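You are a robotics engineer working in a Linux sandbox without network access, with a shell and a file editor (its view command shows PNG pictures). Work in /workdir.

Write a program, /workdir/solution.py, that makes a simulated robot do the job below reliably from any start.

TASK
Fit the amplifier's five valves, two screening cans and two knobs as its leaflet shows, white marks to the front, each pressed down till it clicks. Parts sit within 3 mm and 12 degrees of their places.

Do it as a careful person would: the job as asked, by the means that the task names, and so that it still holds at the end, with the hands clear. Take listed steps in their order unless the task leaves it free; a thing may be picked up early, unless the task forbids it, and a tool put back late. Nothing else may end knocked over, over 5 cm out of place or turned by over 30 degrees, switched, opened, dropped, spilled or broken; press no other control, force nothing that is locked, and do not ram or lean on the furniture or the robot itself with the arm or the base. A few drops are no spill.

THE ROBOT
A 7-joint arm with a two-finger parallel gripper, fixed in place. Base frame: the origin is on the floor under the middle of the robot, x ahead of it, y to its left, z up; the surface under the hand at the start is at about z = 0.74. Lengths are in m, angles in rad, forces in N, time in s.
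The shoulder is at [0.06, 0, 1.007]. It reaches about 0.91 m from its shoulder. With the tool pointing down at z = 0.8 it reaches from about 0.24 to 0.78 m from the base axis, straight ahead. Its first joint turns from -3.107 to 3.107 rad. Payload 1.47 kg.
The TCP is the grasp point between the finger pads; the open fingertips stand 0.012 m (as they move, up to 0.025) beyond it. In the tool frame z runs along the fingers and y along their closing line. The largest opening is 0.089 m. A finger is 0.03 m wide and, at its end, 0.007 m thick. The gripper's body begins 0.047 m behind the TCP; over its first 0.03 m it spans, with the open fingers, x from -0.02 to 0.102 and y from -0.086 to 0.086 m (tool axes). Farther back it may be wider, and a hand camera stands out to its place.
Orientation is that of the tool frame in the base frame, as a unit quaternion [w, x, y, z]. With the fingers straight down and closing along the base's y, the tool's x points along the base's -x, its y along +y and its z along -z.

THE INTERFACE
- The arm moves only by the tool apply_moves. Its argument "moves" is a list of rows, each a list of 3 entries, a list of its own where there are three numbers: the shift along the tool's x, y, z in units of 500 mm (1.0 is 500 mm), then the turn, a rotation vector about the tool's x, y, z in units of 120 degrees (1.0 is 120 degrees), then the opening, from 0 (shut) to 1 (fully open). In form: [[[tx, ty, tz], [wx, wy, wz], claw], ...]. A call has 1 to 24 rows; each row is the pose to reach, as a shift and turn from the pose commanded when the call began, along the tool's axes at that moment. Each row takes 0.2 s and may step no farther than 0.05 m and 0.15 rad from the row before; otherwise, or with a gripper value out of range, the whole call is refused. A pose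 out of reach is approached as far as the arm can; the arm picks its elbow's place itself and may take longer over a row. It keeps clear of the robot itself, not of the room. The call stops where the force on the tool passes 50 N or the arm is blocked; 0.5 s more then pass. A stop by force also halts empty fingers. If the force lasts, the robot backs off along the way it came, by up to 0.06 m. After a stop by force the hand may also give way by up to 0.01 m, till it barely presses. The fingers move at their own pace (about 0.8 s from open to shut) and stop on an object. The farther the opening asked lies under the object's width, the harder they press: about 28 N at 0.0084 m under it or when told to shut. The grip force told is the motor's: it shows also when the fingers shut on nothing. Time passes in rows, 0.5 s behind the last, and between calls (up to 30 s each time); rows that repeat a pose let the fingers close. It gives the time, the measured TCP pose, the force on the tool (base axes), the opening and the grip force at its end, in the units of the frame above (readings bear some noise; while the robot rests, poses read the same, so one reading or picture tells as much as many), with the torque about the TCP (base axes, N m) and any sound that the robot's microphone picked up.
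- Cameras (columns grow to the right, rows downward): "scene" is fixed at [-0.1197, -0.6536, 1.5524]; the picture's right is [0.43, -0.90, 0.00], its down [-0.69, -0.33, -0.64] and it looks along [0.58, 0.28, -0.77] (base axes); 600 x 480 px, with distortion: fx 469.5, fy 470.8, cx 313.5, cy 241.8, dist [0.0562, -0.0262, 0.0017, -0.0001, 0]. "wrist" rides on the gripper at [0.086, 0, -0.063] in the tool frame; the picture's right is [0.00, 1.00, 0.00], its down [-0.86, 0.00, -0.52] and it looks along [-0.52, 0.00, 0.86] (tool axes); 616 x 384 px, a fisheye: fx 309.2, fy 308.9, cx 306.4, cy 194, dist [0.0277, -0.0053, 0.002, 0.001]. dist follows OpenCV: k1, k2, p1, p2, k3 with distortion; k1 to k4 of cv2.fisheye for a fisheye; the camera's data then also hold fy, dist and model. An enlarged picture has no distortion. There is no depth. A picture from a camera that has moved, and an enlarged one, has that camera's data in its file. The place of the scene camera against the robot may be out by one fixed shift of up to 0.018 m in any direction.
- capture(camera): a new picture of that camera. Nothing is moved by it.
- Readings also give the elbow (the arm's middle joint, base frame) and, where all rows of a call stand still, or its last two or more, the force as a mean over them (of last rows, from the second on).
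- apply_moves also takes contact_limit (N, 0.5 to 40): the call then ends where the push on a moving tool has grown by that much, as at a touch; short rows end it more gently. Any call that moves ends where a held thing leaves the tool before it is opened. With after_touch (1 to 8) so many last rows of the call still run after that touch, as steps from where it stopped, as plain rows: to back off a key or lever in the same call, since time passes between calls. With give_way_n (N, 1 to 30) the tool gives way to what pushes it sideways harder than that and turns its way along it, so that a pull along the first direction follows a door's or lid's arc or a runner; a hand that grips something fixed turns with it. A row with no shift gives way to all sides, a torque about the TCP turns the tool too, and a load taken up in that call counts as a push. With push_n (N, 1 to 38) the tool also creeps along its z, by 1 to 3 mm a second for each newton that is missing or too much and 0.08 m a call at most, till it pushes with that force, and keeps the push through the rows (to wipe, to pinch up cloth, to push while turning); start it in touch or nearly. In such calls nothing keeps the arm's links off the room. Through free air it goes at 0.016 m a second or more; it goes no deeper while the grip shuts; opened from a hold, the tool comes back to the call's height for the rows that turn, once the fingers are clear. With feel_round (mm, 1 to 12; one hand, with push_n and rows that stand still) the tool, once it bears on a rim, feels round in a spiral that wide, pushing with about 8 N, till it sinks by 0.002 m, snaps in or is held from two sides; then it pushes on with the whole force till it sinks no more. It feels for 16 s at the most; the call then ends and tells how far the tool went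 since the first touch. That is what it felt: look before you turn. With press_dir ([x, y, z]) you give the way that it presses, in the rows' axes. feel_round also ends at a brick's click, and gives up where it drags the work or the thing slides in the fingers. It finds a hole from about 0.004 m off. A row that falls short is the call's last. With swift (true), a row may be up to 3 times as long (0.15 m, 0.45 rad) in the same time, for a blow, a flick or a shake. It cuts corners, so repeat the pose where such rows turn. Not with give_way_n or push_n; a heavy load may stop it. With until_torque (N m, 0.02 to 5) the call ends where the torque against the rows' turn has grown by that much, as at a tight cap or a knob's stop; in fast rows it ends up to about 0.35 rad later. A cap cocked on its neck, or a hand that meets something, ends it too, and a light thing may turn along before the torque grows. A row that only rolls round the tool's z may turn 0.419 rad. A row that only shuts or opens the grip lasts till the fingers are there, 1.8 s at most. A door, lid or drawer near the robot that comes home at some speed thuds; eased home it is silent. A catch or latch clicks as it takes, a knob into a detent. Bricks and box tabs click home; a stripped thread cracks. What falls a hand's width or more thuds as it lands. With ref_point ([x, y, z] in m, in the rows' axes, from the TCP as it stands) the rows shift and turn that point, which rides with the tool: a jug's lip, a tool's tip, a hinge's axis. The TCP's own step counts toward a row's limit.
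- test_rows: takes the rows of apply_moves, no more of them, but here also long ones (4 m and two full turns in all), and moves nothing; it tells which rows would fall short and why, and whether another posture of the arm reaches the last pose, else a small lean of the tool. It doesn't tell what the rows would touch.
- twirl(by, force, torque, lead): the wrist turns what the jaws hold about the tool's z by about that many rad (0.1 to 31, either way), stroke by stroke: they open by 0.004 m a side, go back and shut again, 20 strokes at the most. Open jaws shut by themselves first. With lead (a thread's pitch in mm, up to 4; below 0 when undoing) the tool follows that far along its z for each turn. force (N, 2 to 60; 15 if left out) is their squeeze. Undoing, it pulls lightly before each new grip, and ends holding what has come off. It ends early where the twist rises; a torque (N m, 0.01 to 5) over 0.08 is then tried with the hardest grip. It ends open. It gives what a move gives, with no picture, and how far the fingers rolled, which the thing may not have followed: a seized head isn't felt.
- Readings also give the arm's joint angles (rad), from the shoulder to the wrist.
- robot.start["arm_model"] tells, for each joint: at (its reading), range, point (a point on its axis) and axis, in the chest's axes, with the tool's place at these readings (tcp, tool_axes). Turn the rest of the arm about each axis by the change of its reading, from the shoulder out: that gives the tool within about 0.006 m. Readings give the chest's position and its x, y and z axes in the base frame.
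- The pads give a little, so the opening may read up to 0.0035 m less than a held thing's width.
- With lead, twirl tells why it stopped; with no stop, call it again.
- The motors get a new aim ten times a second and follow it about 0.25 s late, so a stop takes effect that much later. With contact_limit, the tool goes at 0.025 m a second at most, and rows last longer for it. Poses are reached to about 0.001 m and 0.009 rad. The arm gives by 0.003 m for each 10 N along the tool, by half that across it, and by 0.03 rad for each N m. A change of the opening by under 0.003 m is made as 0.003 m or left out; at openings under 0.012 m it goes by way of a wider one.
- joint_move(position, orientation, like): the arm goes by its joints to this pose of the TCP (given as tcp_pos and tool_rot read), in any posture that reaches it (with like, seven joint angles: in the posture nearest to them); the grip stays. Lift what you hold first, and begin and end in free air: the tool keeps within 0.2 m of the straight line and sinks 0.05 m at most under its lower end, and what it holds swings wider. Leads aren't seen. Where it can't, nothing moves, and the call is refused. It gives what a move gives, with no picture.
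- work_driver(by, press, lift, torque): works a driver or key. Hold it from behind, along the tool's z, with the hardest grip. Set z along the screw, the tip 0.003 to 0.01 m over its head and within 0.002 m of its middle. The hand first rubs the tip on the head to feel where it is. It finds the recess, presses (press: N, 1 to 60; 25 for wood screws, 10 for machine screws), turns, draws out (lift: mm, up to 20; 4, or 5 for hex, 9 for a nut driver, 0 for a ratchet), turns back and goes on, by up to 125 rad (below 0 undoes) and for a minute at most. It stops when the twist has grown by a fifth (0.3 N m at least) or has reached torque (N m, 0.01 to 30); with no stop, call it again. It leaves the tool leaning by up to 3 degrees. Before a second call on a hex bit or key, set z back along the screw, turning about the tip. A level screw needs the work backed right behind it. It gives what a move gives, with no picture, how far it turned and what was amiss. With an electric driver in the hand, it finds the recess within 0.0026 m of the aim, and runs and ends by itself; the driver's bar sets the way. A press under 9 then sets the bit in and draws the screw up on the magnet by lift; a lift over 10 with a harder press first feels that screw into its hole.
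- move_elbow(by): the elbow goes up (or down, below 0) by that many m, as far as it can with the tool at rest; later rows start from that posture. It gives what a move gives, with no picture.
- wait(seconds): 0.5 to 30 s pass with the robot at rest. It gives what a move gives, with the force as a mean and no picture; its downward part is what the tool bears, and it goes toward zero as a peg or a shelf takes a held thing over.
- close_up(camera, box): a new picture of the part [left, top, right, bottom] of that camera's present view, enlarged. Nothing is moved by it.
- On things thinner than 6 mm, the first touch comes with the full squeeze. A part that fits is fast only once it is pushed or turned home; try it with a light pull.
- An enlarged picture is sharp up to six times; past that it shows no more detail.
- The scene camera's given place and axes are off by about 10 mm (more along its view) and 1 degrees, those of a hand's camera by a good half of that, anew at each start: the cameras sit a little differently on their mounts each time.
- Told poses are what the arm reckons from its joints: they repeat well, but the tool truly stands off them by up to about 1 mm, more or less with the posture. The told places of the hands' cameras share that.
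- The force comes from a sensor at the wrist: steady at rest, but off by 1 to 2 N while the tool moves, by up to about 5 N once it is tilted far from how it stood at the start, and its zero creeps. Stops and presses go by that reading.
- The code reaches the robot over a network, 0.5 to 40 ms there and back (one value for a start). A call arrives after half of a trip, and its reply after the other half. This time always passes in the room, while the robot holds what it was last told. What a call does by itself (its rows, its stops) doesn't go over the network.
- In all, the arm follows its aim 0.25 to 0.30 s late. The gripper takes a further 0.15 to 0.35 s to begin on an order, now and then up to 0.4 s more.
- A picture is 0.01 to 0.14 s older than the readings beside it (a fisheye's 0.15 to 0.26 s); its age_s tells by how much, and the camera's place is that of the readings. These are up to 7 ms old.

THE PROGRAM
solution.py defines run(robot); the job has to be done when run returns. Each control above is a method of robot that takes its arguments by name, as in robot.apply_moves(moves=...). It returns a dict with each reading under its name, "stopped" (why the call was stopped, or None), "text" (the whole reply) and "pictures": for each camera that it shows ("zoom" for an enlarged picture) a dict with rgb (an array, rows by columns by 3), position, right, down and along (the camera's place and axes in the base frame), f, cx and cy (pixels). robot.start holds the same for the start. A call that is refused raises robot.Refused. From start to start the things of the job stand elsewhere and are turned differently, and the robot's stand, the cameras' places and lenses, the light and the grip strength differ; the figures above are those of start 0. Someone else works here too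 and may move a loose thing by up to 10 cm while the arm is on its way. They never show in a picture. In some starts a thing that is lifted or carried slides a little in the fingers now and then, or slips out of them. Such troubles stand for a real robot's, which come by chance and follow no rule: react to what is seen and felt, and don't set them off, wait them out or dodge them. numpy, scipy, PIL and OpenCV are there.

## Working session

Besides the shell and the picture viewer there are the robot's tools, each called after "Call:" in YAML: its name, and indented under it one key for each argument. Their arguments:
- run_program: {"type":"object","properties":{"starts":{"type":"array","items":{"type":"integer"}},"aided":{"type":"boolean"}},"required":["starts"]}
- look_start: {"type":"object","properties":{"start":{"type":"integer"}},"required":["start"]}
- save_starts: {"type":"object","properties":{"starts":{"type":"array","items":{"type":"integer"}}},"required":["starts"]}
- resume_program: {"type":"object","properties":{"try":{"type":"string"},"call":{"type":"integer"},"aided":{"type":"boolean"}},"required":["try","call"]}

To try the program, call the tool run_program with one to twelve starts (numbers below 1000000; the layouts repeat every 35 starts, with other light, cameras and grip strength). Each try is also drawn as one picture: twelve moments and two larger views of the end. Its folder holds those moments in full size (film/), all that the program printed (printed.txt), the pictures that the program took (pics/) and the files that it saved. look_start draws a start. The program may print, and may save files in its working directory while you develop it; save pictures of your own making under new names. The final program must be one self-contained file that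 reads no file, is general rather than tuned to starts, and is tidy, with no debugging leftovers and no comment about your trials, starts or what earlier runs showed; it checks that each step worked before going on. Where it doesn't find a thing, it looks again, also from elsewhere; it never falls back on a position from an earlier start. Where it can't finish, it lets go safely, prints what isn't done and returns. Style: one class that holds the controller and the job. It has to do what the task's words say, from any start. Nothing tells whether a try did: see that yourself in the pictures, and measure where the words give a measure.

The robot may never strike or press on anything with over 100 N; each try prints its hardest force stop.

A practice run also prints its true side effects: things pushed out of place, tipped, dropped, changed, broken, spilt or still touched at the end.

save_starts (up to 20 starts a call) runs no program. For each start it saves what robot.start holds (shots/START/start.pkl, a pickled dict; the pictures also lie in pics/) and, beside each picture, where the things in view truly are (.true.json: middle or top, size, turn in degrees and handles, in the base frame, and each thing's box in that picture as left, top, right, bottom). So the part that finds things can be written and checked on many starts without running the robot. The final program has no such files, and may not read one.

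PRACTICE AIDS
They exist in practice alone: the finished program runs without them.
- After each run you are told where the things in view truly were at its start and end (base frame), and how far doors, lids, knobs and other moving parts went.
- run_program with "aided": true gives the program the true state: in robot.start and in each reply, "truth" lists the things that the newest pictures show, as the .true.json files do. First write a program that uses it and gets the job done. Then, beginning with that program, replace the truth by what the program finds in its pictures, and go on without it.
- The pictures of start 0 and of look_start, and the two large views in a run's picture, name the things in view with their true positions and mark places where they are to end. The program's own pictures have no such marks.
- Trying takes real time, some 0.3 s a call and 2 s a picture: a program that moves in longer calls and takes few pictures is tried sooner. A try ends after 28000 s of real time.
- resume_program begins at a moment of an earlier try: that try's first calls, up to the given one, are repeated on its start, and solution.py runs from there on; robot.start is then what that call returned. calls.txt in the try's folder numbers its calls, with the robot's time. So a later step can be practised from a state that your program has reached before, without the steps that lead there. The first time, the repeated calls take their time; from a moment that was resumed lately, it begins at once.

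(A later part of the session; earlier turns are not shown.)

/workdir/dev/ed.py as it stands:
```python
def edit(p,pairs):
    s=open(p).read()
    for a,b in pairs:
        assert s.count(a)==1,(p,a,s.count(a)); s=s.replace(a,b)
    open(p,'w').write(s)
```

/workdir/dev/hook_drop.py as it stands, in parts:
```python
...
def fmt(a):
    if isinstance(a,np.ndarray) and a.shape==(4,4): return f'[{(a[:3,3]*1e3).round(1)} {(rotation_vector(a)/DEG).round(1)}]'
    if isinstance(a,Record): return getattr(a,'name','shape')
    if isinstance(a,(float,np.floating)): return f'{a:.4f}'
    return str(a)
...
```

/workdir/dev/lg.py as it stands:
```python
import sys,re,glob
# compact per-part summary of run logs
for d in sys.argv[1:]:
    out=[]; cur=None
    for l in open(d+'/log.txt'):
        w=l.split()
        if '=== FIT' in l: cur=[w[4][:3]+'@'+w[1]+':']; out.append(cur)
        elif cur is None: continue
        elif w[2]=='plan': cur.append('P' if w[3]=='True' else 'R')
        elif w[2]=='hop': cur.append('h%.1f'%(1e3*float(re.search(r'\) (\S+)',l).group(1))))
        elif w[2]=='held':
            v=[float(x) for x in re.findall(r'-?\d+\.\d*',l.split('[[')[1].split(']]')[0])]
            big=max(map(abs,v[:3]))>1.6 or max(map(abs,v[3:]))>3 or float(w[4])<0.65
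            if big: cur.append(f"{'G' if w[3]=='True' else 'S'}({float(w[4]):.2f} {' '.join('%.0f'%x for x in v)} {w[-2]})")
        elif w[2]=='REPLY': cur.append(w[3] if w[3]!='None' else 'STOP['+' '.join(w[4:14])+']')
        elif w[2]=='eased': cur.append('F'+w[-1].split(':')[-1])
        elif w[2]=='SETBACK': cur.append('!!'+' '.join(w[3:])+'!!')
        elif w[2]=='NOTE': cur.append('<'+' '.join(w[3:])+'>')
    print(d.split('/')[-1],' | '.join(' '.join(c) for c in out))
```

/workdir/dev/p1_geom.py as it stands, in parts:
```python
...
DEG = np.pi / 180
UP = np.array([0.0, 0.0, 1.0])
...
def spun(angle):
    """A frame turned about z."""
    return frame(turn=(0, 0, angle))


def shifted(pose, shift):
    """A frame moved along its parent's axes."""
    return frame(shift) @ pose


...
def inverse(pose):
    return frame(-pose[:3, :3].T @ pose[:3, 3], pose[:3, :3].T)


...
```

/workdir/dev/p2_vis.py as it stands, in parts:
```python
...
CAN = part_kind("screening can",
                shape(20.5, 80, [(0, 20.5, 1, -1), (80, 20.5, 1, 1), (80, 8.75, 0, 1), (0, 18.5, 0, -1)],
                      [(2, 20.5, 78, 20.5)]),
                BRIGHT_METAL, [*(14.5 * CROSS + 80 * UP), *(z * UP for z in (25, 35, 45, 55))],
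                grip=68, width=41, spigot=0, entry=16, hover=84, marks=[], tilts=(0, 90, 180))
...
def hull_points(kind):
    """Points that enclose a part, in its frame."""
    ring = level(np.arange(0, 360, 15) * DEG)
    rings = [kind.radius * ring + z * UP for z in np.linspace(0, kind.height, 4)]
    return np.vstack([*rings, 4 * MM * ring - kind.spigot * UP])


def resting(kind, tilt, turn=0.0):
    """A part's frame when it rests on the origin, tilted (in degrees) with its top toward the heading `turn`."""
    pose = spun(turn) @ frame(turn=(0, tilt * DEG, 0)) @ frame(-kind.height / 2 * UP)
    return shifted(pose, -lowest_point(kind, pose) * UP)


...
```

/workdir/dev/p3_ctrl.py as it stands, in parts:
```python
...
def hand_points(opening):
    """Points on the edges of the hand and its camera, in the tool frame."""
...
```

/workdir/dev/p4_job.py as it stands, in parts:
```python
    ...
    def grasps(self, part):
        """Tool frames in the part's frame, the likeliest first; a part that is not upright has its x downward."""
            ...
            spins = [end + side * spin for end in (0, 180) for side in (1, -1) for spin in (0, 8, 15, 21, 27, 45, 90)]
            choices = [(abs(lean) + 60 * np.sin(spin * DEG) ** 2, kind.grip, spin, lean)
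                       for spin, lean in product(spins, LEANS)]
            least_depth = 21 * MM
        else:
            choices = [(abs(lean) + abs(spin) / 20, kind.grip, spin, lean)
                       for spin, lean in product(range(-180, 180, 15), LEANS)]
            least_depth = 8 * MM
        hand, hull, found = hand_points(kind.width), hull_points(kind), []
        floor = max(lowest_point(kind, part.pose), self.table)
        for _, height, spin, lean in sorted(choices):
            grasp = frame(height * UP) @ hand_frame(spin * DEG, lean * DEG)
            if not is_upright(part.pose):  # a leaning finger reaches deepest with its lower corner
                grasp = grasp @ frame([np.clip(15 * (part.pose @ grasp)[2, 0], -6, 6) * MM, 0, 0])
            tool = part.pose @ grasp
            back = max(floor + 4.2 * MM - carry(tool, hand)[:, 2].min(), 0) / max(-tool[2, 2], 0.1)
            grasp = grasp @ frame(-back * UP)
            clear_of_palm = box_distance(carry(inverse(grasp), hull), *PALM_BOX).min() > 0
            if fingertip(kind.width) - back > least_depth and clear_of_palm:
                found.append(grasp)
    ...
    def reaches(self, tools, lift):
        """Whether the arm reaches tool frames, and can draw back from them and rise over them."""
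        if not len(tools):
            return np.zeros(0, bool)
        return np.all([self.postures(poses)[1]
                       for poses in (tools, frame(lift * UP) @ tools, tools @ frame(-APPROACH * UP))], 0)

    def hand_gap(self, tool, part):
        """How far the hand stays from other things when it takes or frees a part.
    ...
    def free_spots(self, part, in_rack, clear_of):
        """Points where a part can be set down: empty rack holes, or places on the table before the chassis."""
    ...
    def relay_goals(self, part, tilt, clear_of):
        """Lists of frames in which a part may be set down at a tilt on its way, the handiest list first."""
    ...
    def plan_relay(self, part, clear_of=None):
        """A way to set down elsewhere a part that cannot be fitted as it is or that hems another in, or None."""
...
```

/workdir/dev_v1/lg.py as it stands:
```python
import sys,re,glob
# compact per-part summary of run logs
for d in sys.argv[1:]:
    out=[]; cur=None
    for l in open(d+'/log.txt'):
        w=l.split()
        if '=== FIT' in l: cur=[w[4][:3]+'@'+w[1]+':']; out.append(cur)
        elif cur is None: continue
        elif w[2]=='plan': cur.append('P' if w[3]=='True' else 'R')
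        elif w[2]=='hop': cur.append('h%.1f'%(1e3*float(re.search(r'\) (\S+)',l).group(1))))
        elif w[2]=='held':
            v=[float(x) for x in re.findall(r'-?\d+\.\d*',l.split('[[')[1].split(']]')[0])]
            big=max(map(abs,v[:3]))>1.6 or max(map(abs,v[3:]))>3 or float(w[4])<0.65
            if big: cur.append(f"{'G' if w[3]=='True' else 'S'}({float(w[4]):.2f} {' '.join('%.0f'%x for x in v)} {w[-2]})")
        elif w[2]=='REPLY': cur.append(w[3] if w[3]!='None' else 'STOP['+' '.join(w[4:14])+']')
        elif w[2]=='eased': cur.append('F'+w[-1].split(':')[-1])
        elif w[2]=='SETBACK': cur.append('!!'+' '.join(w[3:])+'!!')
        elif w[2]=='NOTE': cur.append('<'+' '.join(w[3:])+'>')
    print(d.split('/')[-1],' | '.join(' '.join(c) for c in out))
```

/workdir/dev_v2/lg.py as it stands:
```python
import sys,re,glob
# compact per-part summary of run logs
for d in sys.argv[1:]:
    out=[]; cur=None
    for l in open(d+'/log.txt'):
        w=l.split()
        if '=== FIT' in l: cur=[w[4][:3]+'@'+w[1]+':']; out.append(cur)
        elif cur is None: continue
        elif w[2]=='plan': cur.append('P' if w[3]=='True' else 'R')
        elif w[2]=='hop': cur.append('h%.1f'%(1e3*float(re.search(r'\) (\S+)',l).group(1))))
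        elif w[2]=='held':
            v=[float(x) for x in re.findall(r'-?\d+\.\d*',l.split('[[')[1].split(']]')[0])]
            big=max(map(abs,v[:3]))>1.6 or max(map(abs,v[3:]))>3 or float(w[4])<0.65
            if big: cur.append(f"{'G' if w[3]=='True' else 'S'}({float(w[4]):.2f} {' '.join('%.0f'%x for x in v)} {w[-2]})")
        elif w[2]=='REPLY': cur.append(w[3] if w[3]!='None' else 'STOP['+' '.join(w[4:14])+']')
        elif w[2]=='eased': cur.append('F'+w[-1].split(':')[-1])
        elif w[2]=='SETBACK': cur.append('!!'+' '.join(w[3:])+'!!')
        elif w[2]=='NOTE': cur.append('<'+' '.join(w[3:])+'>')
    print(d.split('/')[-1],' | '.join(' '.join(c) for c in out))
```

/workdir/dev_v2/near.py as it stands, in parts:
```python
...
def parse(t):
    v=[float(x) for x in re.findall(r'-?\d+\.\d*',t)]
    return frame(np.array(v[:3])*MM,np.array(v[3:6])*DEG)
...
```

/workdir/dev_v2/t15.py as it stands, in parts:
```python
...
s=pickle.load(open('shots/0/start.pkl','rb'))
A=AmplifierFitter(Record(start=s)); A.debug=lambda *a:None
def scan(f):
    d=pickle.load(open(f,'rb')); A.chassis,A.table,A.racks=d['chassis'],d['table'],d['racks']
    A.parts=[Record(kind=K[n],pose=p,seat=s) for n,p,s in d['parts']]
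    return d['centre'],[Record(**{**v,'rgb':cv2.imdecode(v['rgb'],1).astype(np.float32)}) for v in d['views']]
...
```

```bash
cd /workdir && sed -n 232,312p dev/p4_job.py; cat dev/p1_geom.py
```

```text
            if handy.any() and room(k) > gap:
                for goal in goals[handy][self.reaches(tools[handy], part.kind.hover)]:
                    if self.hand_gap(shifted(goal @ grasp, fall), part) > gap:
                        return grasp, goal, aside
        return None

    def plan_fitting(self, part, seat):
        """A grasp that takes a part straight to its seat, with the camera before it where it sees the marks."""
        turns = [0] if seat.kind.marks else np.arange(0, 360, 15) * DEG
        goals = [self.chassis @ frame(seat.place, (0, 0, turn)) for turn in turns]
        return self.plan(part, [goals], facing=30 if part.kind is KNOB else 48) if is_upright(part.pose) else None

    def free_spots(self, part, in_rack, clear_of):
        """Points where a part can be set down: empty rack holes, or places on the table before the chassis."""
        if in_rack:
            spots, room = [rack[:3, 3] for rack in self.racks], 0.04
        else:
            places = [(x, y, TABLE) for x in (0.18, 0.22) for y in np.linspace(-0.2, 0.2, 9)]
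            spots, room = carry(self.chassis, places), 0.1
        taken = [(middle_of(other), 0.1 if other is clear_of else room)
                 for other in self.parts if other is not part or not in_rack]
        spots = [spot for spot in spots if all(np.linalg.norm((spot - place)[:2]) > gap for place, gap in taken)]
        return sorted(spots, key=lambda spot: abs(np.linalg.norm((spot - self.shoulder)[:2]) - 0.42))[:4]

    def relay_goals(self, part, tilt, clear_of):
        """Lists of frames in which a part may be set down at a tilt on its way, the handiest list first."""
        kind, front = part.kind, self.chassis[:3, 0]
        spots = self.free_spots(part, kind.spigot and not tilt, clear_of)
        goals = [shifted(resting(kind, tilt, heading(front) + turn), spot)
                 for spot, turn in product(spots, np.arange(0, 360, 15) * DEG)]
        if is_upright(part.pose) and kind.marks:
            yield from ([goal for goal in goals if goal[:3, 0] @ front > np.cos(off * DEG)] for off in (25, 70))
        if goals and 60 < tilt < 120:
            raising = frame(0.7 * kind.height * UP) @ hand_frame(np.pi, (tilt - 40) * DEG)
            handy = np.array(goals)[self.reaches(goals @ raising, 0.1)]
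            yield from ([goal for goal in handy if goal[:3, 2] @ front > least] for least in (0.6, -0.1))
        yield goals

    def plan_relay(self, part, clear_of=None):
        """A way to set down elsewhere a part that cannot be fitted as it is or that hems another in, or None."""
        kind, pose, leeways = part.kind, part.pose, [[(0, 0)]]
        if kind is KNOB:
            leeways += [[(6, 0), (-6, 0)]] + [[(0, 5), (0, -5)]] * will_roll(part) + [[(10, 0), (-10, 0)]]
        elif abs(pose[2, 2]) < 0.5:
            leeways += [[(0, aside), (0, -aside)] for aside in (10, (OPEN_MARGIN / 2 + 0.19 * kind.width) / MM)]
        if is_upright(pose):
            tilts, spins = [0, 90] if clear_of and kind.spigot else [0], [0]
        elif pose[2, 2] > -0.98:
            tilts, spins = kind.tilts, [heading(-pose[2, :3])]
        else:
            tilts, spins = [tilt for tilt in kind.tilts if tilt >= 90], np.arange(0, 360, 45) * DEG
        for offsets, tilt, spin in product(leeways, tilts, spins):
            part.pose = pose @ spun(spin)
            if plan := self.plan(part, self.relay_goals(part, tilt, clear_of), offsets):
                return plan
        return None

    # ------------------------------------------------------------ handling

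    def pick(self, part, grasp, aside):
        """Takes a part, following it with the camera till the fingers hold it."""
        kind = part.kind
        self.opening = kind.width + OPEN_MARGIN
        self.travel(shifted(part.pose, aside) @ grasp @ frame(-APPROACH * UP))
        view = self.look(middle_of(part), 0.065)
        pose, share = fit_resting(kind, part.pose, [view], 4 * MM)
        self.debug('refit', kind, share, inverse(part.pose) @ pose, view, kind, pose)
        if share < 0.35:
            self.lose(part)
        part.pose = shifted(pose, aside)
        self.settle(part.pose @ grasp @ frame(-APPROACH * UP), [0, 0, 0])
        if self.feel(part.pose @ grasp):
            self.let_go()
            self.lose(part)
        self.settle(part.pose @ grasp, [0, 0, 0])
        self.set_opening(0)
        if not kind.width - 7 * MM < self.width < 2 * kind.radius + 4 * MM:
            self.let_go(kind)
            self.lose(part)
        self.held, part.in_hand = part, inverse(self.tool) @ part.pose
        self.measure_held(just_taken=True)
"""Fits the valves, screening cans and knobs of the valve amplifier, in the leaflet's order.

The hand camera is calibrated on the pin holes of the sockets.  Parts are found and measured by
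fitting the outlines of bodies of revolution to enlarged pictures.  Every part is measured again
in the fingers, in one picture with its seat, and is then pressed down till it clicks.

Frames are 4 x 4 matrices in the base frame.  A part's frame has its origin in the middle of its
underside, z along its axis and x toward its white mark.  The chassis frame has its origin at the
height of the socket tops, x toward the front and z up.
"""
import re
from functools import cache
from itertools import product
from types import SimpleNamespace as Record

import cv2
import numpy as np
from scipy.optimize import least_squares
from scipy.spatial.transform import Rotation

MM = 0.001
DEG = np.pi / 180
UP = np.array([0.0, 0.0, 1.0])

# The amplifier, in the chassis frame.
TABLE, PLATE, RACK_TOP = -62 * MM, -16 * MM, -40 * MM
SOCKETS = MM * np.array([[-56, 0, 0], [12, -40, 0], [12, 40, 0], [12, -120, 0], [12, 120, 0]])
SHAFTS = MM * np.array([[68, -80, -12], [68, 80, -12]])
CHASSIS_BOX = MM * np.array([[-97, -172, -99], [97, 172, -15]])
TRANSFORMER_BOX = MM * np.array([[-95, 68, -70], [-30, 150, 42]])  # and its mirror image
RACK_BOX = MM * np.array([[-40, -34, -30], [40, 34, 0]])  # the piece of a rack round one hole, from its mouth
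TICK = MM * np.array([22, 0, -4])  # the red tick on the plate, from its shaft
PIN_RING = 8.75 * MM * np.array([[np.cos(a), np.sin(a), 0] for a in np.arange(22.5, 360, 45) * DEG])

# The hand, in the tool frame.
MAX_OPENING = 0.089
PALM_BOX = MM * np.array([[-22, -86, -150], [104, 86, -45]])
CAMERA_PLACE = np.array([0.086, 0.0, -0.063])
CAMERA_AXES = np.array([[0, 1, 0], [-0.855, 0, -0.518], [-0.518, 0, 0.855]]).T

# Taking and fitting.
OPEN_MARGIN = 22 * MM  # how much wider than a part the fingers open
APPROACH = 50 * MM  # how far behind a grasp the hand stops to look
GUARD = 12  # the push, in N, that ends a move near the work
KNOB_FALL = 14 * MM  # how far over the table a knob that is being righted may be let go of
LEANS = (0, 8, 16, 24, 32, -8, -16, -24)  # of the hand on an upright part, in degrees


# ---------------------------------------------------------------- geometry

def unit(v):
    return v / np.maximum(np.linalg.norm(v, axis=-1, keepdims=True), 1e-9)


def frame(origin=(0, 0, 0), turn=(0, 0, 0)):
    """A frame from its origin and a rotation vector or matrix."""
    pose = np.eye(4)
    pose[:3, :3] = turn if np.ndim(turn) == 2 else Rotation.from_rotvec(turn).as_matrix()
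    pose[:3, 3] = origin
    return pose


def spun(angle):
    """A frame turned about z."""
    return frame(turn=(0, 0, angle))


def shifted(pose, shift):
    """A frame moved along its parent's axes."""
    return frame(shift) @ pose


def carry(pose, points):
    """Points given in a frame, expressed in that frame's parent."""
    return np.asarray(points) @ pose[:3, :3].T + pose[:3, 3]


def inverse(pose):
    return frame(-pose[:3, :3].T @ pose[:3, 3], pose[:3, :3].T)


def rotation_vector(pose):
    return Rotation.from_matrix(pose[:3, :3]).as_rotvec()


def wrap(angle):
    return (angle + np.pi) % (2 * np.pi) - np.pi


def heading(v):
    """The angle of a vector about z."""
    return np.arctan2(v[1], v[0])


def level(angle):
    """The level unit vector (or vectors) of a heading."""
    return np.stack([np.cos(angle), np.sin(angle), np.zeros_like(angle)], -1)


def hand_frame(spin, lean):
    """The tool pointing down -z, its camera toward the heading `spin` and lowered by `lean`."""
    return spun(spin) @ frame(turn=(0, lean, 0)) @ frame(turn=(np.pi, 0, 0))


# ---------------------------------------------------------------- pictures

def project(view, points):
    """The pixels at which a view shows points."""
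    local = (points - view.pose[:3, 3]) @ view.pose[:3, :3]
    return view.centre + view.f * local[..., :2] / np.maximum(local[..., 2:], 1e-3)


def sample(image, pixels):
    """The image's values at the pixels (..., 2); zero outside it."""
    flat = np.ascontiguousarray(pixels, np.float32).reshape(-1, 2)
    padded = np.pad(flat, ((0, -len(flat) % 1024), (0, 0))).reshape(-1, 1024, 2)
    values = cv2.remap(image, padded, None, cv2.INTER_LINEAR)
    return values.reshape(-1, *image.shape[2:])[:len(flat)].reshape(*pixels.shape[:-1], *image.shape[2:])


def grid(half, step):
    """A square of points round the origin, in the plane z = 0."""
    ticks = step * np.arange(-round(half / step), round(half / step) + 1)
    x, y = np.meshgrid(ticks, ticks)
    return np.stack([x, y, np.zeros_like(x)], -1)


def socket_pattern(view, table_z):
    """The best match of the five sockets in a picture: (score, chassis frame)."""
    step = 2 * MM
    plane = grid(0.8, step) + [0.5, 0, table_z - TABLE]
    blue = sample(view.rgb[..., 2].copy(), project(view, plane))
    radius = np.linalg.norm(grid(24 * MM, step), axis=-1)
    disc = np.select([radius < 5 * MM, radius < 17 * MM], [0.1, 1.0], 0.4).astype(np.float32)
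    match = cv2.matchTemplate(np.log(blue + 10), cv2.GaussianBlur(disc, (0, 0), 0.8), cv2.TM_CCOEFF_NORMED)
    match = np.pad(np.nan_to_num(match), len(disc) // 2) * (blue > 0)
    widened = cv2.dilate(match, np.ones((5, 5)))
    rows, cols = np.nonzero((match == widened) & (match > 0.3))
    best = (0.0, None)
    for yaw in np.arange(0, 360, 1.5) * DEG:
        offsets = carry(spun(yaw), SOCKETS - SOCKETS[0])[:, :2] / step
        scores = sample(widened, np.stack([cols, rows], -1)[:, None] + offsets).mean(1) if len(rows) else [0]
        k = np.argmax(scores)
        if scores[k] > best[0]:
            best = (scores[k], frame(plane[rows[k], cols[k]], (0, 0, yaw)) @ frame(-SOCKETS[0]))
    return best


def pin_holes(view, socket, reach):
    """The pixels of a socket's eight pin holes, sought within `reach` of its frame, or None."""
    step = 0.2 * MM
    face = grid(12 * MM, step)
    pattern = np.where(np.linalg.norm(face, axis=-1) < 4 * MM, 0.3, 1.0).astype(np.float32)
    for pin in PIN_RING:
        pattern[np.linalg.norm(face - pin, axis=-1) < 1.1 * MM] = 0
    gray = view.rgb.mean(2)
    patch = sample(gray, project(view, carry(socket, grid(12 * MM + reach, step))))
    match = cv2.matchTemplate(patch, cv2.GaussianBlur(pattern, (0, 0), 1.5), cv2.TM_CCOEFF_NORMED)
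    _, score, _, corner = cv2.minMaxLoc(match)
    if score < 0.6:
        return None
    pins = PIN_RING + np.r_[(np.array(corner) - len(match) // 2) * step, 0]
    window = grid(2 * MM, step).reshape(-1, 3)
    radius = np.linalg.norm(window, axis=1)
    for _ in range(4):
        values = sample(gray, project(view, carry(socket, pins[:, None] + window)))
        white = np.median(values[:, (radius > 1.6 * MM) & (radius < 2 * MM)], axis=1, keepdims=True)
        darkness = np.clip(0.88 - values / (white + 1), 0, None) * (radius < 1.8 * MM)
        if darkness.max(1).min() < 0.08:
            return None
        pins = pins + darkness @ window / darkness.sum(1, keepdims=True)
    return project(view, carry(socket, pins))
```

```bash
cd /workdir && sed -n 1,110p dev/p2_vis.py; sed -n 312,332p dev/p4_job.py; ls runs | tail -20
```

```text
# ---------------------------------------------------------------- parts and their outlines

def shape(radius, height, rims, walls):
    """A body of revolution, given in mm.

    rims: (z, radius, whether it shows from the side, the end that it lies on: 1 top, -1 underside, 0 neither)
    walls: (z, radius, z, radius) of the cones and cylinders that make its silhouette
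    """
    return Record(radius=radius * MM, height=height * MM,
                  rims=np.array(rims) * [MM, MM, 1, 1], walls=np.array(walls) * MM)


def part_kind(name, body, tint, probes, grip, width, spigot, entry, hover, marks, tilts):
    """A kind of part, given in mm.

    tint, probes: the bounds of its colour (see `tints`), and points of it that show that colour
    grip, width: the height over its underside at which the TCP takes it, and how wide it is there
    spigot: how far its spigot stands out below
    entry, hover: the heights over its seat at which it meets the seat's mouth and at which it is measured
    marks: the strokes of its white mark, each as radius and z of one end and of the other, and its width
    tilts: the tilts, in degrees, at which it may be let go of on the table, the handiest first
    """
    return Record(**vars(body), name=name, tint=np.array(tint), probes=MM * np.array(probes), grip=grip * MM,
                  width=width * MM, spigot=spigot * MM, entry=entry * MM, hover=hover * MM,
                  marks=[MM * np.array(stroke) for stroke in marks], tilts=tilts)


def valve_kind(name, radius, height, rims, wall, tint, grip, width):
    """A kind of valve: its bulb, given in mm, on the base that all valves share."""
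    body = shape(radius, height, [(0.25, 15.75, 1, -1), (17.25, 16, 1, 0), *rims], [(1, 15.9, 16, 15.9), wall])
    return part_kind(name, body, tint, [(0, 0, z) for z in (24, 30, 36, 42)], grip, width,
                     spigot=14, entry=14, hover=40, marks=[(16, 3, 16, 13, 3.6)], tilts=(0, 90))


DARK = ((-9, -9, -9), (-0.3, 0.5, 9))
REDDISH = ((-9, 0.45, -9), (9, 9, 9))
BRIGHT_METAL = ((-0.4, -9, -9), (9, 9, -0.2))
CROSS = np.array([(1, 0, 0), (0, 1, 0), (-1, 0, 0), (0, -1, 0)])
BROWN = valve_kind("brown valve", 21, 86,
                   [(25.6, 12, 1, 0), (64.75, 12, 1, 0), (80.5, 13, 1, 1), (86, 7.5, 1, 1)],
                   (28, 14.2, 50, 20.4), DARK, grip=64, width=41)
BLACK = valve_kind("black valve", 16, 82,
                   [(25.25, 12, 1, 0), (60.25, 12, 1, 0), (71.75, 14.5, 1, 0), (78.75, 11.5, 1, 1)],
                   (24, 15, 70, 15), DARK, grip=70, width=30)
RED = valve_kind("red valve", 16, 58, [(56.25, 10, 1, 1)], (24, 13.5, 50, 13.5), REDDISH, grip=50, width=27)
CAN = part_kind("screening can",
                shape(20.5, 80, [(0, 20.5, 1, -1), (80, 20.5, 1, 1), (80, 8.75, 0, 1), (0, 18.5, 0, -1)],
                      [(2, 20.5, 78, 20.5)]),
                BRIGHT_METAL, [*(14.5 * CROSS + 80 * UP), *(z * UP for z in (25, 35, 45, 55))],
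                grip=68, width=41, spigot=0, entry=16, hover=84, marks=[], tilts=(0, 90, 180))
KNOB = part_kind("knob", shape(16, 19, [(0, 15.75, 1, -1), (4.25, 16, 1, 0), (19, 10.75, 1, 1)], [(5, 12, 17, 12)]),
                 DARK, 6 * CROSS + 12 * UP, grip=30, width=24, spigot=0, entry=11.5, hover=28,
                 marks=[(15, 19.2, 4, 19.2, 2.2), (18, 6, 18, 16, 2.2)], tilts=(0, 25, 45, 102, 180))
KINDS = [BROWN, BLACK, RED, CAN, KNOB]

# Landmarks: a red valve on its socket, for the cans, and the mouth of a hole in a rack.
SEATED_RED = shape(18.25, 74, [(0, 18.2, 1, 0), (14.4, 18.2, 1, 0), (16.25, 15.75, 1, 0), (33.25, 16, 1, 0)],
                   [(1, 18.25, 14, 18.25), (17, 15.9, 32, 15.9), (40, 13.5, 66, 13.5)])
RACK_HOLE = shape(11, 0, [(0, 11, 0, 1)], [])


def seats():
    """The seats in the leaflet's order, each with the landmark that it is measured by."""
    rows = [*zip([BROWN, BLACK, BLACK, RED, RED], SOCKETS, ["pins"] * 5),
            *((CAN, socket + PLATE * UP, SEATED_RED) for socket in SOCKETS[3:]),
            *((KNOB, shaft, "tick") for shaft in SHAFTS)]
    return [Record(kind=kind, place=place, landmark=landmark, part=None) for kind, place, landmark in rows]


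def is_upright(pose):
    return pose[2, 2] > 0.9


def will_roll(part):
    """Whether a part is a toppled knob, which has to find its own rest when it is set down."""
    return part.kind is KNOB and not is_upright(part.pose)


def lowest_point(kind, pose):
    """The height of the lowest point of a part, leaving out its spigot."""
    z, radius = np.vstack([kind.rims[:, :2], kind.walls.reshape(-1, 2)]).T
    return pose[2, 3] + (z * pose[2, 2] - radius * np.hypot(*pose[:2, 2])).min()


def hull_points(kind):
    """Points that enclose a part, in its frame."""
    ring = level(np.arange(0, 360, 15) * DEG)
    rings = [kind.radius * ring + z * UP for z in np.linspace(0, kind.height, 4)]
    return np.vstack([*rings, 4 * MM * ring - kind.spigot * UP])


def resting(kind, tilt, turn=0.0):
    """A part's frame when it rests on the origin, tilted (in degrees) with its top toward the heading `turn`."""
    pose = spun(turn) @ frame(turn=(0, tilt * DEG, 0)) @ frame(-kind.height / 2 * UP)
    return shifted(pose, -lowest_point(kind, pose) * UP)


def stances(kind, tilt):
    """The frames of a part resting at a tilt, turned every way."""
    count = 1 if tilt in (0, 180) else 8 if tilt < 45 else 36
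    return [resting(kind, tilt, turn) for turn in np.arange(count) * 2 * np.pi / count]


def middle_of(part):
    return carry(part.pose, part.kind.height / 2 * UP)


def outline(kind, origins, axes, eye, count):
        self.measure_held(just_taken=True)

    def slides(self, view, sideways):
        """Frames to which the held part may have slid between the pads."""
        poses = [self.tool @ frame(turn=(0, pivot * DEG, 0)) @ self.held.in_hand for pivot in range(-24, 25, 3)]
        spots = grid(22 * MM, MM) @ [sideways, UP, self.tool[:3, 1]] - 14 * MM * UP
        likely = likely_frames(self.held.kind, poses, spots, [abs(spots @ sideways) < 14 * MM] * len(poses), [view], 5)
        return likely + [shifted(self.tool @ self.held.in_hand, -drop * MM * UP) for drop in range(0, 34, 3)]

    def measure_held(self, just_taken=False):
        """Measures how the part sits in the fingers, and returns the picture."""
        self.check_hold()
        part = self.held
        kind, pose = part.kind, self.tool @ part.in_hand
        view = self.look(carry(pose, 0.1 * kind.height * UP), 0.055)
        closing = self.tool[:3, 1]
        sideways = unit(np.cross(closing, UP))

        def fit(guess, aside, across, down, pivot):
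            shifts = MM * np.array([aside * sideways, across * closing, down * UP])
            turns = DEG * np.array([pivot * closing, 0.5 * np.cross(closing, pose[:3, 2])])
033_start29
033_start34
034_start11
034_start19
034_start2
034_start27
034_start33
034_start6
035_start19
035_start2
035_start27
035_start6
036_start11
036_start19
036_start2
036_start33
037_start13
037_start22
037_start33
037_start5
```

```bash
cd /workdir && cat > /tmp/w.py <<'EOF'
import sys; sys.path.insert(0,'/workdir/dev')
from t15 import *
import time
def case(d,kind,txt):
    scan(sorted(glob.glob(d+'/s[0-9]*.pkl'))[-1]); part=Record(kind=kind,pose=parse(txt),seat=None,fallen=True); A.parts.append(part); return part
p=case('runs/037_start13',CAN,'382.5 -271.5 820. -166.3 -68.9 -0.1')
print(fmt(A.chassis),A.table)
for q in A.parts: print(q.kind.name,fmt(inverse(A.chassis)@q.pose),bool(q.seat))
pose=p.pose
for spin in np.arange(0,360,45)*DEG:
    p.pose=pose@spun(spin)
    g=A.grasps(p); r=A.reaches(p.pose@g,0.05)
    gaps=[A.hand_gap(p.pose@x,p) for x in g[r]]
    print(round(spin/DEG),len(g),r.sum(),(np.array(gaps)>0.003).sum())
p.pose=pose
for gl in A.relay_goals(p,90,None): print('goals',len(gl))
print(A.free_spots(p,False,None))
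for x in A.grasps(p)[:40]: print(fmt(x), np.round((p.pose@x)[:3,2],2))
EOF
python /tmp/w.py
```

```text
[[ 600.8 -170.9  802.2] [  0.   0. 180.]] 0.7402472801316717
brown valve [[ -31.3 -242.9  -40.2] [  -0.     0.1 -180. ]] False
knob [[162.5 225.3 -62.2] [  -0.1   -0.1 -180. ]] False
knob [[ 137.3 -343.7  -62.1] [  -0.1   -0.1 -180. ]] False
screening can [[ -42.5 -365.7  -41.7] [ 8.9 89.8 -8.9]] False
black valve [[  43.5 -236.4  -39.9] [  -0.1    0.1 -180. ]] False
red valve [[ 12.2 119.9   0. ] [0. 0. 0.]] True
black valve [[-19.9 229.  -40.3] [   0.     0.1 -180. ]] False
red valve [[  11.8 -120.1    0. ] [0. 0. 0.]] True
screening can [[218.3 100.6  17.8] [  68.9 -166.2   -0. ]] False
0 230 230 223
45 230 167 148
90 230 107 97
135 230 191 188
180 230 230 223
225 230 169 150
270 230 109 99
315 230 191 188
goals 4
goals 23
goals 96
[array([ 0.42, -0.17,  0.74]), array([ 0.42, -0.12,  0.74]), array([ 0.42, -0.07,  0.74]), array([ 0.38, -0.17,  0.74])]
[[ 4.2  0.  35.8] [-0.  45.1  0. ]] [ 0.5   0.5  -0.71]
[[ 4.2  0.  35.7] [ 69.   -0.  166.3]] [ 0.5   0.5  -0.71]
[[ 3.4  0.  35.1] [-0.  55.1  0. ]] [ 0.58  0.58 -0.57]
[[ 4.9  0.  36.6] [-0.  35.1  0. ]] [ 0.41  0.41 -0.82]
[[ 4.9  0.  36.6] [ 54.2  -0.  171.6]] [ 0.41  0.41 -0.82]
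[[ 5.4  0.  37.5] [-0.  25.1  0. ]] [ 0.3   0.3  -0.91]
[[ 5.4  0.  37.5] [ 39.1  -0.  175.7]] [ 0.3   0.3  -0.91]
[[ 4.1 -1.1 35.8] [  5.9  44.8 -14.2]] [ 0.35  0.61 -0.71]
[[ 3.8  0.  39. ] [-0.  15.1  0. ]] [ 0.18  0.18 -0.97]
[[ 4.1  1.1 35.8] [-5.9 44.8 14.2]] [ 0.61  0.35 -0.71]
[[ 4.1 -1.1 35.7] [ 63.6  -8.4 153.3]] [ 0.35  0.61 -0.71]
[[ 3.8  0.  39. ] [ 23.6  -0.  178.4]] [ 0.18  0.18 -0.97]
[[ 4.1  1.1 35.7] [ -63.6   -8.4 -153.3]] [ 0.61  0.35 -0.71]
[[ 3.3 -0.9 35.1] [  7.2  54.7 -13.8]] [ 0.41  0.71 -0.57]
[[ 4.7 -1.3 36.6] [  4.6  34.9 -14.5]] [ 0.29  0.5  -0.82]
[[ 1.3  0.  39.9] [-0.   5.1  0. ]] [ 0.06  0.06 -1.  ]
[[ 3.3  0.9 35.1] [-7.2 54.7 13.8]] [ 0.71  0.41 -0.57]
[[ 4.7  1.3 36.6] [-4.6 34.9 14.5]] [ 0.5   0.29 -0.82]
[[ 4.7 -1.3 36.6] [ 49.9  -6.6 157.9]] [ 0.29  0.5  -0.82]
[[ 1.3  0.  39.9] [  8.   -0.  179.8]] [ 0.06  0.06 -1.  ]
[[ 4.7  1.3 36.6] [ -49.9   -6.6 -157.9]] [ 0.5   0.29 -0.82]
[[ 5.2 -1.4 37.5] [  3.3  24.9 -14.8]] [ 0.21  0.37 -0.91]
[[-1.3 -0.  39.9] [-0.  -4.9  0. ]] [-0.06 -0.06 -1.  ]
[[ 5.2  1.4 37.5] [-3.3 24.9 14.8]] [ 0.37  0.21 -0.91]
[[ 5.2 -1.4 37.5] [ 35.9  -4.7 161.4]] [ 0.21  0.37 -0.91]
[[-1.3  0.  39.9] [   7.8    0.  -179.8]] [-0.06 -0.06 -1.  ]
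[[ 5.2  1.4 37.5] [ -35.9   -4.7 -161.4]] [ 0.37  0.21 -0.91]
[[ 3.7 -2.1 35.8] [ 11.8  44.  -28.4]] [ 0.18  0.68 -0.71]
[[ 3.6 -1.  39. ] [  2.   15.  -14.9]] [ 0.13  0.23 -0.97]
[[-3.7 -0.  39. ] [ -0.  -14.9   0. ]] [-0.18 -0.18 -0.97]
[[ 3.7  1.  39. ] [-2.  15.  14.9]] [ 0.23  0.13 -0.97]
[[ 3.7  2.1 35.8] [-11.8  44.   28.4]] [ 0.68  0.18 -0.71]
[[ 3.7 -2.1 35.8] [ 58.1 -15.6 140. ]] [ 0.18  0.68 -0.71]
[[ 3.6 -1.  39. ] [ 21.6  -2.8 163.7]] [ 0.13  0.23 -0.97]
[[-3.7  0.  39. ] [  23.4    0.  -178.5]] [-0.18 -0.18 -0.97]
[[ 3.7  1.  39. ] [ -21.6   -2.8 -163.7]] [ 0.23  0.13 -0.97]
[[ 3.6  2.1 35.7] [ -58.1  -15.6 -140. ]] [ 0.68  0.18 -0.71]
[[ 3.  -1.7 35.1] [ 14.4  53.8 -27.6]] [ 0.21  0.79 -0.57]
[[ 4.3 -2.5 36.6] [  9.2  34.2 -29. ]] [ 0.15  0.56 -0.82]
[[ 1.3 -0.3 39.9] [  0.7   5.  -15. ]] [ 0.05  0.08 -1.  ]
```

```bash
cd /workdir && python - <<'EOF'
import sys; sys.path.insert(0,'dev')
from ed import edit
edit('dev/p4_job.py',[("""        hand, hull, found = hand_points(kind.width), hull_points(kind), []
""","""        hand, hull, found = hand_points(kind.width), hull_points(kind), []
        if kind is CAN and part.pose[2, 2] < -0.98:  # on its head, it is best taken so that it can be laid down
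            found += list(self.grasps(Record(kind=kind, pose=shifted(resting(kind, 90), self.table * UP))))
""")])
EOF
sh dev/build.sh; cat > /tmp/w.py <<'EOF'
import sys; sys.path.insert(0,'/workdir/dev')
from t15 import *
import time
def case(d,kind,txt):
    scan(sorted(glob.glob(d+'/s[0-9]*.pkl'))[-1]); part=Record(kind=kind,pose=parse(txt),seat=None,fallen=True); A.parts.append(part); return part
for txt in ('382.5 -271.5 820. -166.3 -68.9 -0.1','420 -170 820. 180 0 0','450 100 820. 180 0 0','650 200 820. 180 0 0','300 300 820. 180 0 0','480 -120 820. 180 0 0'):
    p=case('runs/037_start13',CAN,txt); t=time.time(); r=A.plan_relay(p); print(txt,r and [fmt(x) for x in r[:2]],round(time.time()-t,1))
    if r: print('   tool z at pick',np.round((p.pose@r[0])[:3,2],2),'at goal',np.round((r[1]@r[0])[:3,2],2))
EOF
python /tmp/w.py; cat dev/drop_tail.py; cat dev/dropbuild.sh
```

```text
382.5 -271.5 820. -166.3 -68.9 -0.1 ['[[-11.6  -0.   41.2] [-0. 65.  0.]]', '[[ 409.1 -142.6  760.7] [ 100.8   41.8 -100.8]]'] 0.3
   tool z at pick [ 0.64  0.64 -0.42] at goal [-0.3  -0.3  -0.91]

class Drop(Dev):
    todrop=0; cap=1600
    def truth(self,kind):
        r=self.robot.capture(camera='scene')
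        return [str((carry(inverse(self.chassis),t['centre'])*1e3).round())+' T'+str(t['tilt']) for t in r.get('truth',[]) if kind.name.split()[0] in t['name']]
    def pick(self,part,grasp,aside):
        super().pick(part,grasp,aside)
        if not self.todrop: return
        self.todrop-=1; rng=self.rng
        up=self.raised(self.tool,0.15)[0]
        up=shifted(up,[*rng.normal(0,0.012,2),-rng.uniform(0,0.03)])@frame(turn=rng.normal(0,TILT,3)*[1,1,0])
        if WALL and part.kind is CAN:
            up=self.chassis@frame([0.19,rng.uniform(-0.1,0.1),TABLE+0.08],(0,0,np.pi/2))@frame(turn=(0,0,0))
            up=frame(up[:3,3])@frame(turn=self.chassis[:3,1]*0.5)@self.chassis@frame(-self.chassis[:3,3]@self.chassis[:3,:3])@hand_frame(0,0)
            self.travel(up); self.travel(frame(up[:3,3]-[0,0,0.0])@frame(turn=up[:3,:3]))
        elif WALL:
            up=self.chassis@frame([0.122,rng.uniform(-0.15,0.15),TABLE+0.07],(0,0,rng.uniform(-1,1)))@hand_frame(0,0)@frame(turn=(rng.choice([-0.5,0.5]),0,0))
            self.travel(up)
        else: self.move(up)
        self.set_opening(self.width+0.006)
        self.set_opening(0); self.note(self.robot.wait(seconds=1))
        self.log('NOTE dropped',*self.truth(part.kind))
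    def put_down(self,goal):
        kind=self.held.kind; rolls=not is_upright(self.held.pose)
        super().put_down(goal)
        if rolls and kind is not CAN: self.log('NOTE put T%d'%(np.arccos(np.clip(goal[2,2],-1,1))/DEG),*self.truth(kind))
    def drag(self,part):
        r=super().drag(part); self.log('NOTE drag',r,*self.truth(part.kind)); return r
    def upend(self):
        self.todrop=0; self.search(CAN); part=[p for p in self.loose_parts() if p.kind is CAN][0]
        for tilt in (90,180):
            if not self.inspect(part): self.lose(part)
            if not is_upright(part.pose): part.pose=part.pose@spun(heading(-part.pose[2,:3]))
            plan=self.plan(part,self.relay_goals(part,tilt,None))
            if not plan: raise Setback('no staging plan')
            self.pick(part,plan[0],plan[2]); self.put_down(plan[1])
        self.log('NOTE staged',*self.truth(CAN)); self.forget(part)
    def run(self):
        self.prepare()
        self.rng=np.random.default_rng(int(abs(self.chassis[1,3])*1e6)+SEED)
        for k,seat in enumerate(self.seats):
            if PROB[k]<0: continue
            if k==5 and UPEND: self.attempt(self.upend,times=2)
            self.todrop=int(self.rng.random()<PROB[k]); self.seat=seat
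            if not self.attempt(self.fit,seat,times=6):
                print('FAILED',k,seat.kind.name); self.log('NOTE FAILED',*self.truth(seat.kind))
                if STOP: break
        self.attempt(self.withdraw)
def run(robot):
    Drop(robot).run()
# usage: dropbuild.sh "PROB=[...]; TILT=..; SEED=..; STOP=.."
cd /workdir; cat dev/hook.py dev/drop_tail.py > dev/hook_drop.py; echo "$1" >> dev/hook_drop.py; sh dev/build.sh hook_drop.pyTraceback (most recent call last):
  File "/tmp/w.py", line 7, in <module>
    p=case('runs/037_start13',CAN,txt); t=time.time(); r=A.plan_relay(p); print(txt,r and [fmt(x) for x in r[:2]],round(time.time()-t,1))
  File "/tmp/w.py", line 5, in case
    scan(sorted(glob.glob(d+'/s[0-9]*.pkl'))[-1]); part=Record(kind=kind,pose=parse(txt),seat=None,fallen=True); A.parts.append(part); return part
                                                                              ~~~~~^^^^^
  File "/workdir/dev/near.py", line 6, in parse
    return frame(np.array(v[:3])*MM,np.array(v[3:6])*DEG)
  File "/workdir/solution.py", line 58, in frame
    pose[:3, :3] = turn if np.ndim(turn) == 2 else Rotation.from_rotvec(turn).as_matrix()
                                                   ~~~~~~~~~~~~~~~~~~~~^^^^^^
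  File "scipy/spatial/transform/_rotation.pyx", line 1280, in scipy.spatial.transform._rotation.Rotation.from_rotvec
ValueError: Expected `rot_vec` to have shape (3,) or (N, 3), got (0,)
```

```bash
cd /workdir && sed -i "s/'420 -170 820. 180 0 0','450 100 820. 180 0 0','650 200 820. 180 0 0','300 300 820. 180 0 0','480 -120 820. 180 0 0'/'420. -170. 820. 180. 0. 0.','450. 100. 820. 180. 0. 0.','650. 200. 820. 180. 0. 0.','300. 300. 820. 180. 0. 0.','470. -120. 820. 180. 0. 0.'/" /tmp/w.py && python /tmp/w.py; sh dev/dropbuild.sh "PROB=[-1,-1,-1,0,0,0,-1,-1,-1]; TILT=0.3; SEED=7; STOP=1; WALL=0; UPEND=1"; tail -3 solution.py
```

```text
382.5 -271.5 820. -166.3 -68.9 -0.1 ['[[-11.6  -0.   41.2] [-0. 65.  0.]]', '[[ 409.1 -142.6  760.7] [ 100.8   41.8 -100.8]]'] 0.3
   tool z at pick [ 0.64  0.64 -0.42] at goal [-0.3  -0.3  -0.91]
420. -170. 820. 180. 0. 0. ['[[-11.6  -0.   41.2] [-0. 65.  0.]]', '[[ 409.1 -242.6  760.7] [ 100.8   41.8 -100.8]]'] 8.7
   tool z at pick [-0.   -0.91 -0.42] at goal [-0.3  -0.3  -0.91]
450. 100. 820. 180. 0. 0. ['[[-10.6  -0.   25.2] [-0. 75.  0.]]', '[[ 409.1 -242.6  760.7] [ 100.8   41.8 -100.8]]'] 1.4
   tool z at pick [ 0.68 -0.68 -0.26] at goal [-0.18 -0.18 -0.97]
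650. 200. 820. 180. 0. 0. ['[[ 5.4  0.  21.5] [-0. 25.  0.]]', '[[ 380.8 -270.9  820.2] [-180.    0.    0.]]'] 6.6
   tool z at pick [ 0.42 -0.   -0.91] at goal [ 0.42 -0.   -0.91]
300. 300. 820. 180. 0. 0. ['[[-11.6  -0.   25.2] [-0. 65.  0.]]', '[[ 409.1 -242.6  760.7] [ 100.8   41.8 -100.8]]'] 0.3
   tool z at pick [ 0.91 -0.   -0.42] at goal [-0.3  -0.3  -0.91]
470. -120. 820. 180. 0. 0. ['[[-11.6  -0.   25.2] [-0. 65.  0.]]', '[[ 409.1 -242.6  760.7] [ 100.8   41.8 -100.8]]'] 7.3
   tool z at pick [ 0.64  0.64 -0.42] at goal [-0.3  -0.3  -0.91]
def run(robot):
    Drop(robot).run()
PROB=[-1,-1,-1,0,0,0,-1,-1,-1]; TILT=0.3; SEED=7; STOP=1; WALL=0; UPEND=1
```

Call:
run_program:
  starts: [13,5]
  aided: true

```text
start 13: the program ran to its end; ended at 1009 s after 494 calls; force stops 0; side effects: none; picture: runs/038_start13/film.png
truly, at the start (base frame, m): brown based valve middle [0.631, 0.073, 0.798], turned -65.0 degrees; black based valve middle [0.556, 0.066, 0.796], turned -35.0 degrees; black based valve middle [0.62, -0.399, 0.796], turned -137.0 degrees; red valve middle [0.545, -0.403, 0.784], turned -52.0 degrees; red valve middle [0.481, 0.06, 0.784], turned -120.0 degrees; screening can middle [0.603, 0.204, 0.76], turned -11.0 degrees; screening can middle [0.642, -0.499, 0.76], turned -97.0 degrees; pointer knob middle [0.462, 0.174, 0.749], turned -120.0 degrees; pointer knob middle [0.437, -0.397, 0.749], turned -2.0 degrees; short valve rack middle [0.582, -0.401, 0.751], turned -87.0 degrees; amplifier chassis middle [0.6, -0.17, 0.792], turned -90.0 degrees
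truly, at the end (base frame, m): brown based valve middle [0.631, 0.073, 0.798], turned -65.0 degrees; black based valve middle [0.556, 0.066, 0.796], turned -35.0 degrees; black based valve middle [0.62, -0.399, 0.796], turned -137.0 degrees; red valve middle [0.588, -0.29, 0.824], turned -90.0 degrees; red valve middle [0.588, -0.05, 0.824], turned -90.0 degrees; screening can middle [0.588, -0.05, 0.826], turned -131.0 degrees; screening can middle [0.455, -0.281, 0.761], turned 92.0 degrees; pointer knob middle [0.462, 0.174, 0.749], turned -120.0 degrees; pointer knob middle [0.437, -0.397, 0.749], turned -2.0 degrees; amplifier chassis middle [0.6, -0.17, 0.792], turned -90.0 degrees; long valve rack middle [0.556, 0.066, 0.751], turned -85.0 degrees; amplifier leaflet middle [0.865, -0.285, 0.873], turned -98.0 degrees; short valve rack middle [0.582, -0.401, 0.751], turned -87.0 degrees
Setback: the screening can was not where it had been.
Setback: the screening can was not where it had been.
Setback: the screening can was not where it had been.

start 5: the program ran to its end; ended at 314 s after 190 calls; force stops 0; side effects: none; picture: runs/038_start5/film.png
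truly, at the start (base frame, m): brown based valve middle [0.608, 0.26, 0.798], turned 35.0 degrees; black based valve middle [0.54, 0.26, 0.796], turned -38.0 degrees; black based valve middle [0.599, -0.21, 0.796], turned -140.0 degrees; red valve middle [0.524, -0.211, 0.784], turned -55.0 degrees; red valve middle [0.465, 0.257, 0.784], turned -123.0 degrees; screening can middle [0.571, 0.358, 0.78], turned -114.0 degrees; screening can middle [0.606, -0.322, 0.78], turned -55.0 degrees; pointer knob middle [0.384, 0.365, 0.749], turned -129.0 degrees; pointer knob middle [0.469, -0.336, 0.749], turned -55.0 degrees; amplifier chassis middle [0.55, 0.03, 0.792], turned -90.0 degrees; short valve rack middle [0.561, -0.211, 0.751], turned -90.0 degrees; amplifier leaflet middle [0.85, 0.045, 0.873], turned -87.0 degrees; long valve rack middle [0.54, 0.26, 0.751], turned -88.0 degrees
truly, at the end (base frame, m): brown based valve middle [0.608, 0.26, 0.798], turned 35.0 degrees; black based valve middle [0.54, 0.26, 0.796], turned -38.0 degrees; black based valve middle [0.599, -0.21, 0.796], turned -140.0 degrees; red valve middle [0.538, -0.09, 0.824], turned -90.0 degrees; red valve middle [0.538, 0.15, 0.824], turned -90.0 degrees; screening can middle [0.538, 0.15, 0.826], turned 66.0 degrees; screening can middle [0.606, -0.322, 0.78], turned -55.0 degrees; pointer knob middle [0.384, 0.365, 0.749], turned -129.0 degrees; pointer knob middle [0.469, -0.336, 0.749], turned -55.0 degrees; amplifier chassis middle [0.55, 0.03, 0.792], turned -90.0 degrees; long valve rack middle [0.54, 0.26, 0.751], turned -88.0 degrees; amplifier leaflet middle [0.85, 0.045, 0.873], turned -87.0 degrees; short valve rack middle [0.561, -0.211, 0.751], turned -90.0 degrees
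Setback: no staging plan.
Setback: no staging plan.
```

```bash
cd /workdir && python dev/lg.py runs/038_start13 | sed 's/|/\n /g' | cut -c1-220 | tail -70; ls runs/038_start13 | head -80
```

```text
038_start13 red@c35: P h1.0 snap F22/6 
  red@c79: P h1.2 snap F25/5 S(0.83 0 2 -0 0 -0 0 d16) <staged [ 180. -200. -22.] T180 [146. 110. -41.] T90> 
  scr@c253: !!the screening can was not where it had been!! 
  scr@c294: !!the screening can was not where it had been!! 
  scr@c334: R R P h1.5 snap F24/4
calls.txt
d003_refit.jpg
d004_refit.jpg
d005.pkl
d005_held.jpg
d006.pkl
d006_held.jpg
d007.pkl
d007_held.jpg
d008_refit.jpg
d009_refit.jpg
d010.pkl
d010_held.jpg
d011.pkl
d011_held.jpg
d012.pkl
d012_held.jpg
d013_refit.jpg
d014_refit.jpg
d015.pkl
d015_held.jpg
d016.pkl
d016_held.jpg
d017_refit.jpg
d018_refit.jpg
d020_refit.jpg
d021_refit.jpg
d022_refit.jpg
d023.pkl
d023_held.jpg
d024.pkl
d024_held.jpg
d025_refit.jpg
d026_refit.jpg
d027.pkl
d027_held.jpg
d028.pkl
d028_held.jpg
d030_refit.jpg
d031_refit.jpg
d033_refit.jpg
d034_refit.jpg
d036_refit.jpg
d037_refit.jpg
d039_refit.jpg
d040_refit.jpg
d042_refit.jpg
d043_refit.jpg
d044_refit.jpg
d046_refit.jpg
d047_refit.jpg
d048_refit.jpg
d049.pkl
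d049_held.jpg
d050.pkl
d050_held.jpg
d051_refit.jpg
d052_refit.jpg
d053.pkl
d053_held.jpg
d054.pkl
d054_held.jpg
d055_refit.jpg
d056_refit.jpg
d057.pkl
d057_held.jpg
d058.pkl
d058_held.jpg
d059_landmark.jpg
d060.pkl
d060_held.jpg
film
film.png
log.txt
pics
printed.txt
s001.pkl
s002.pkl
s019.pkl
s029.pkl
```

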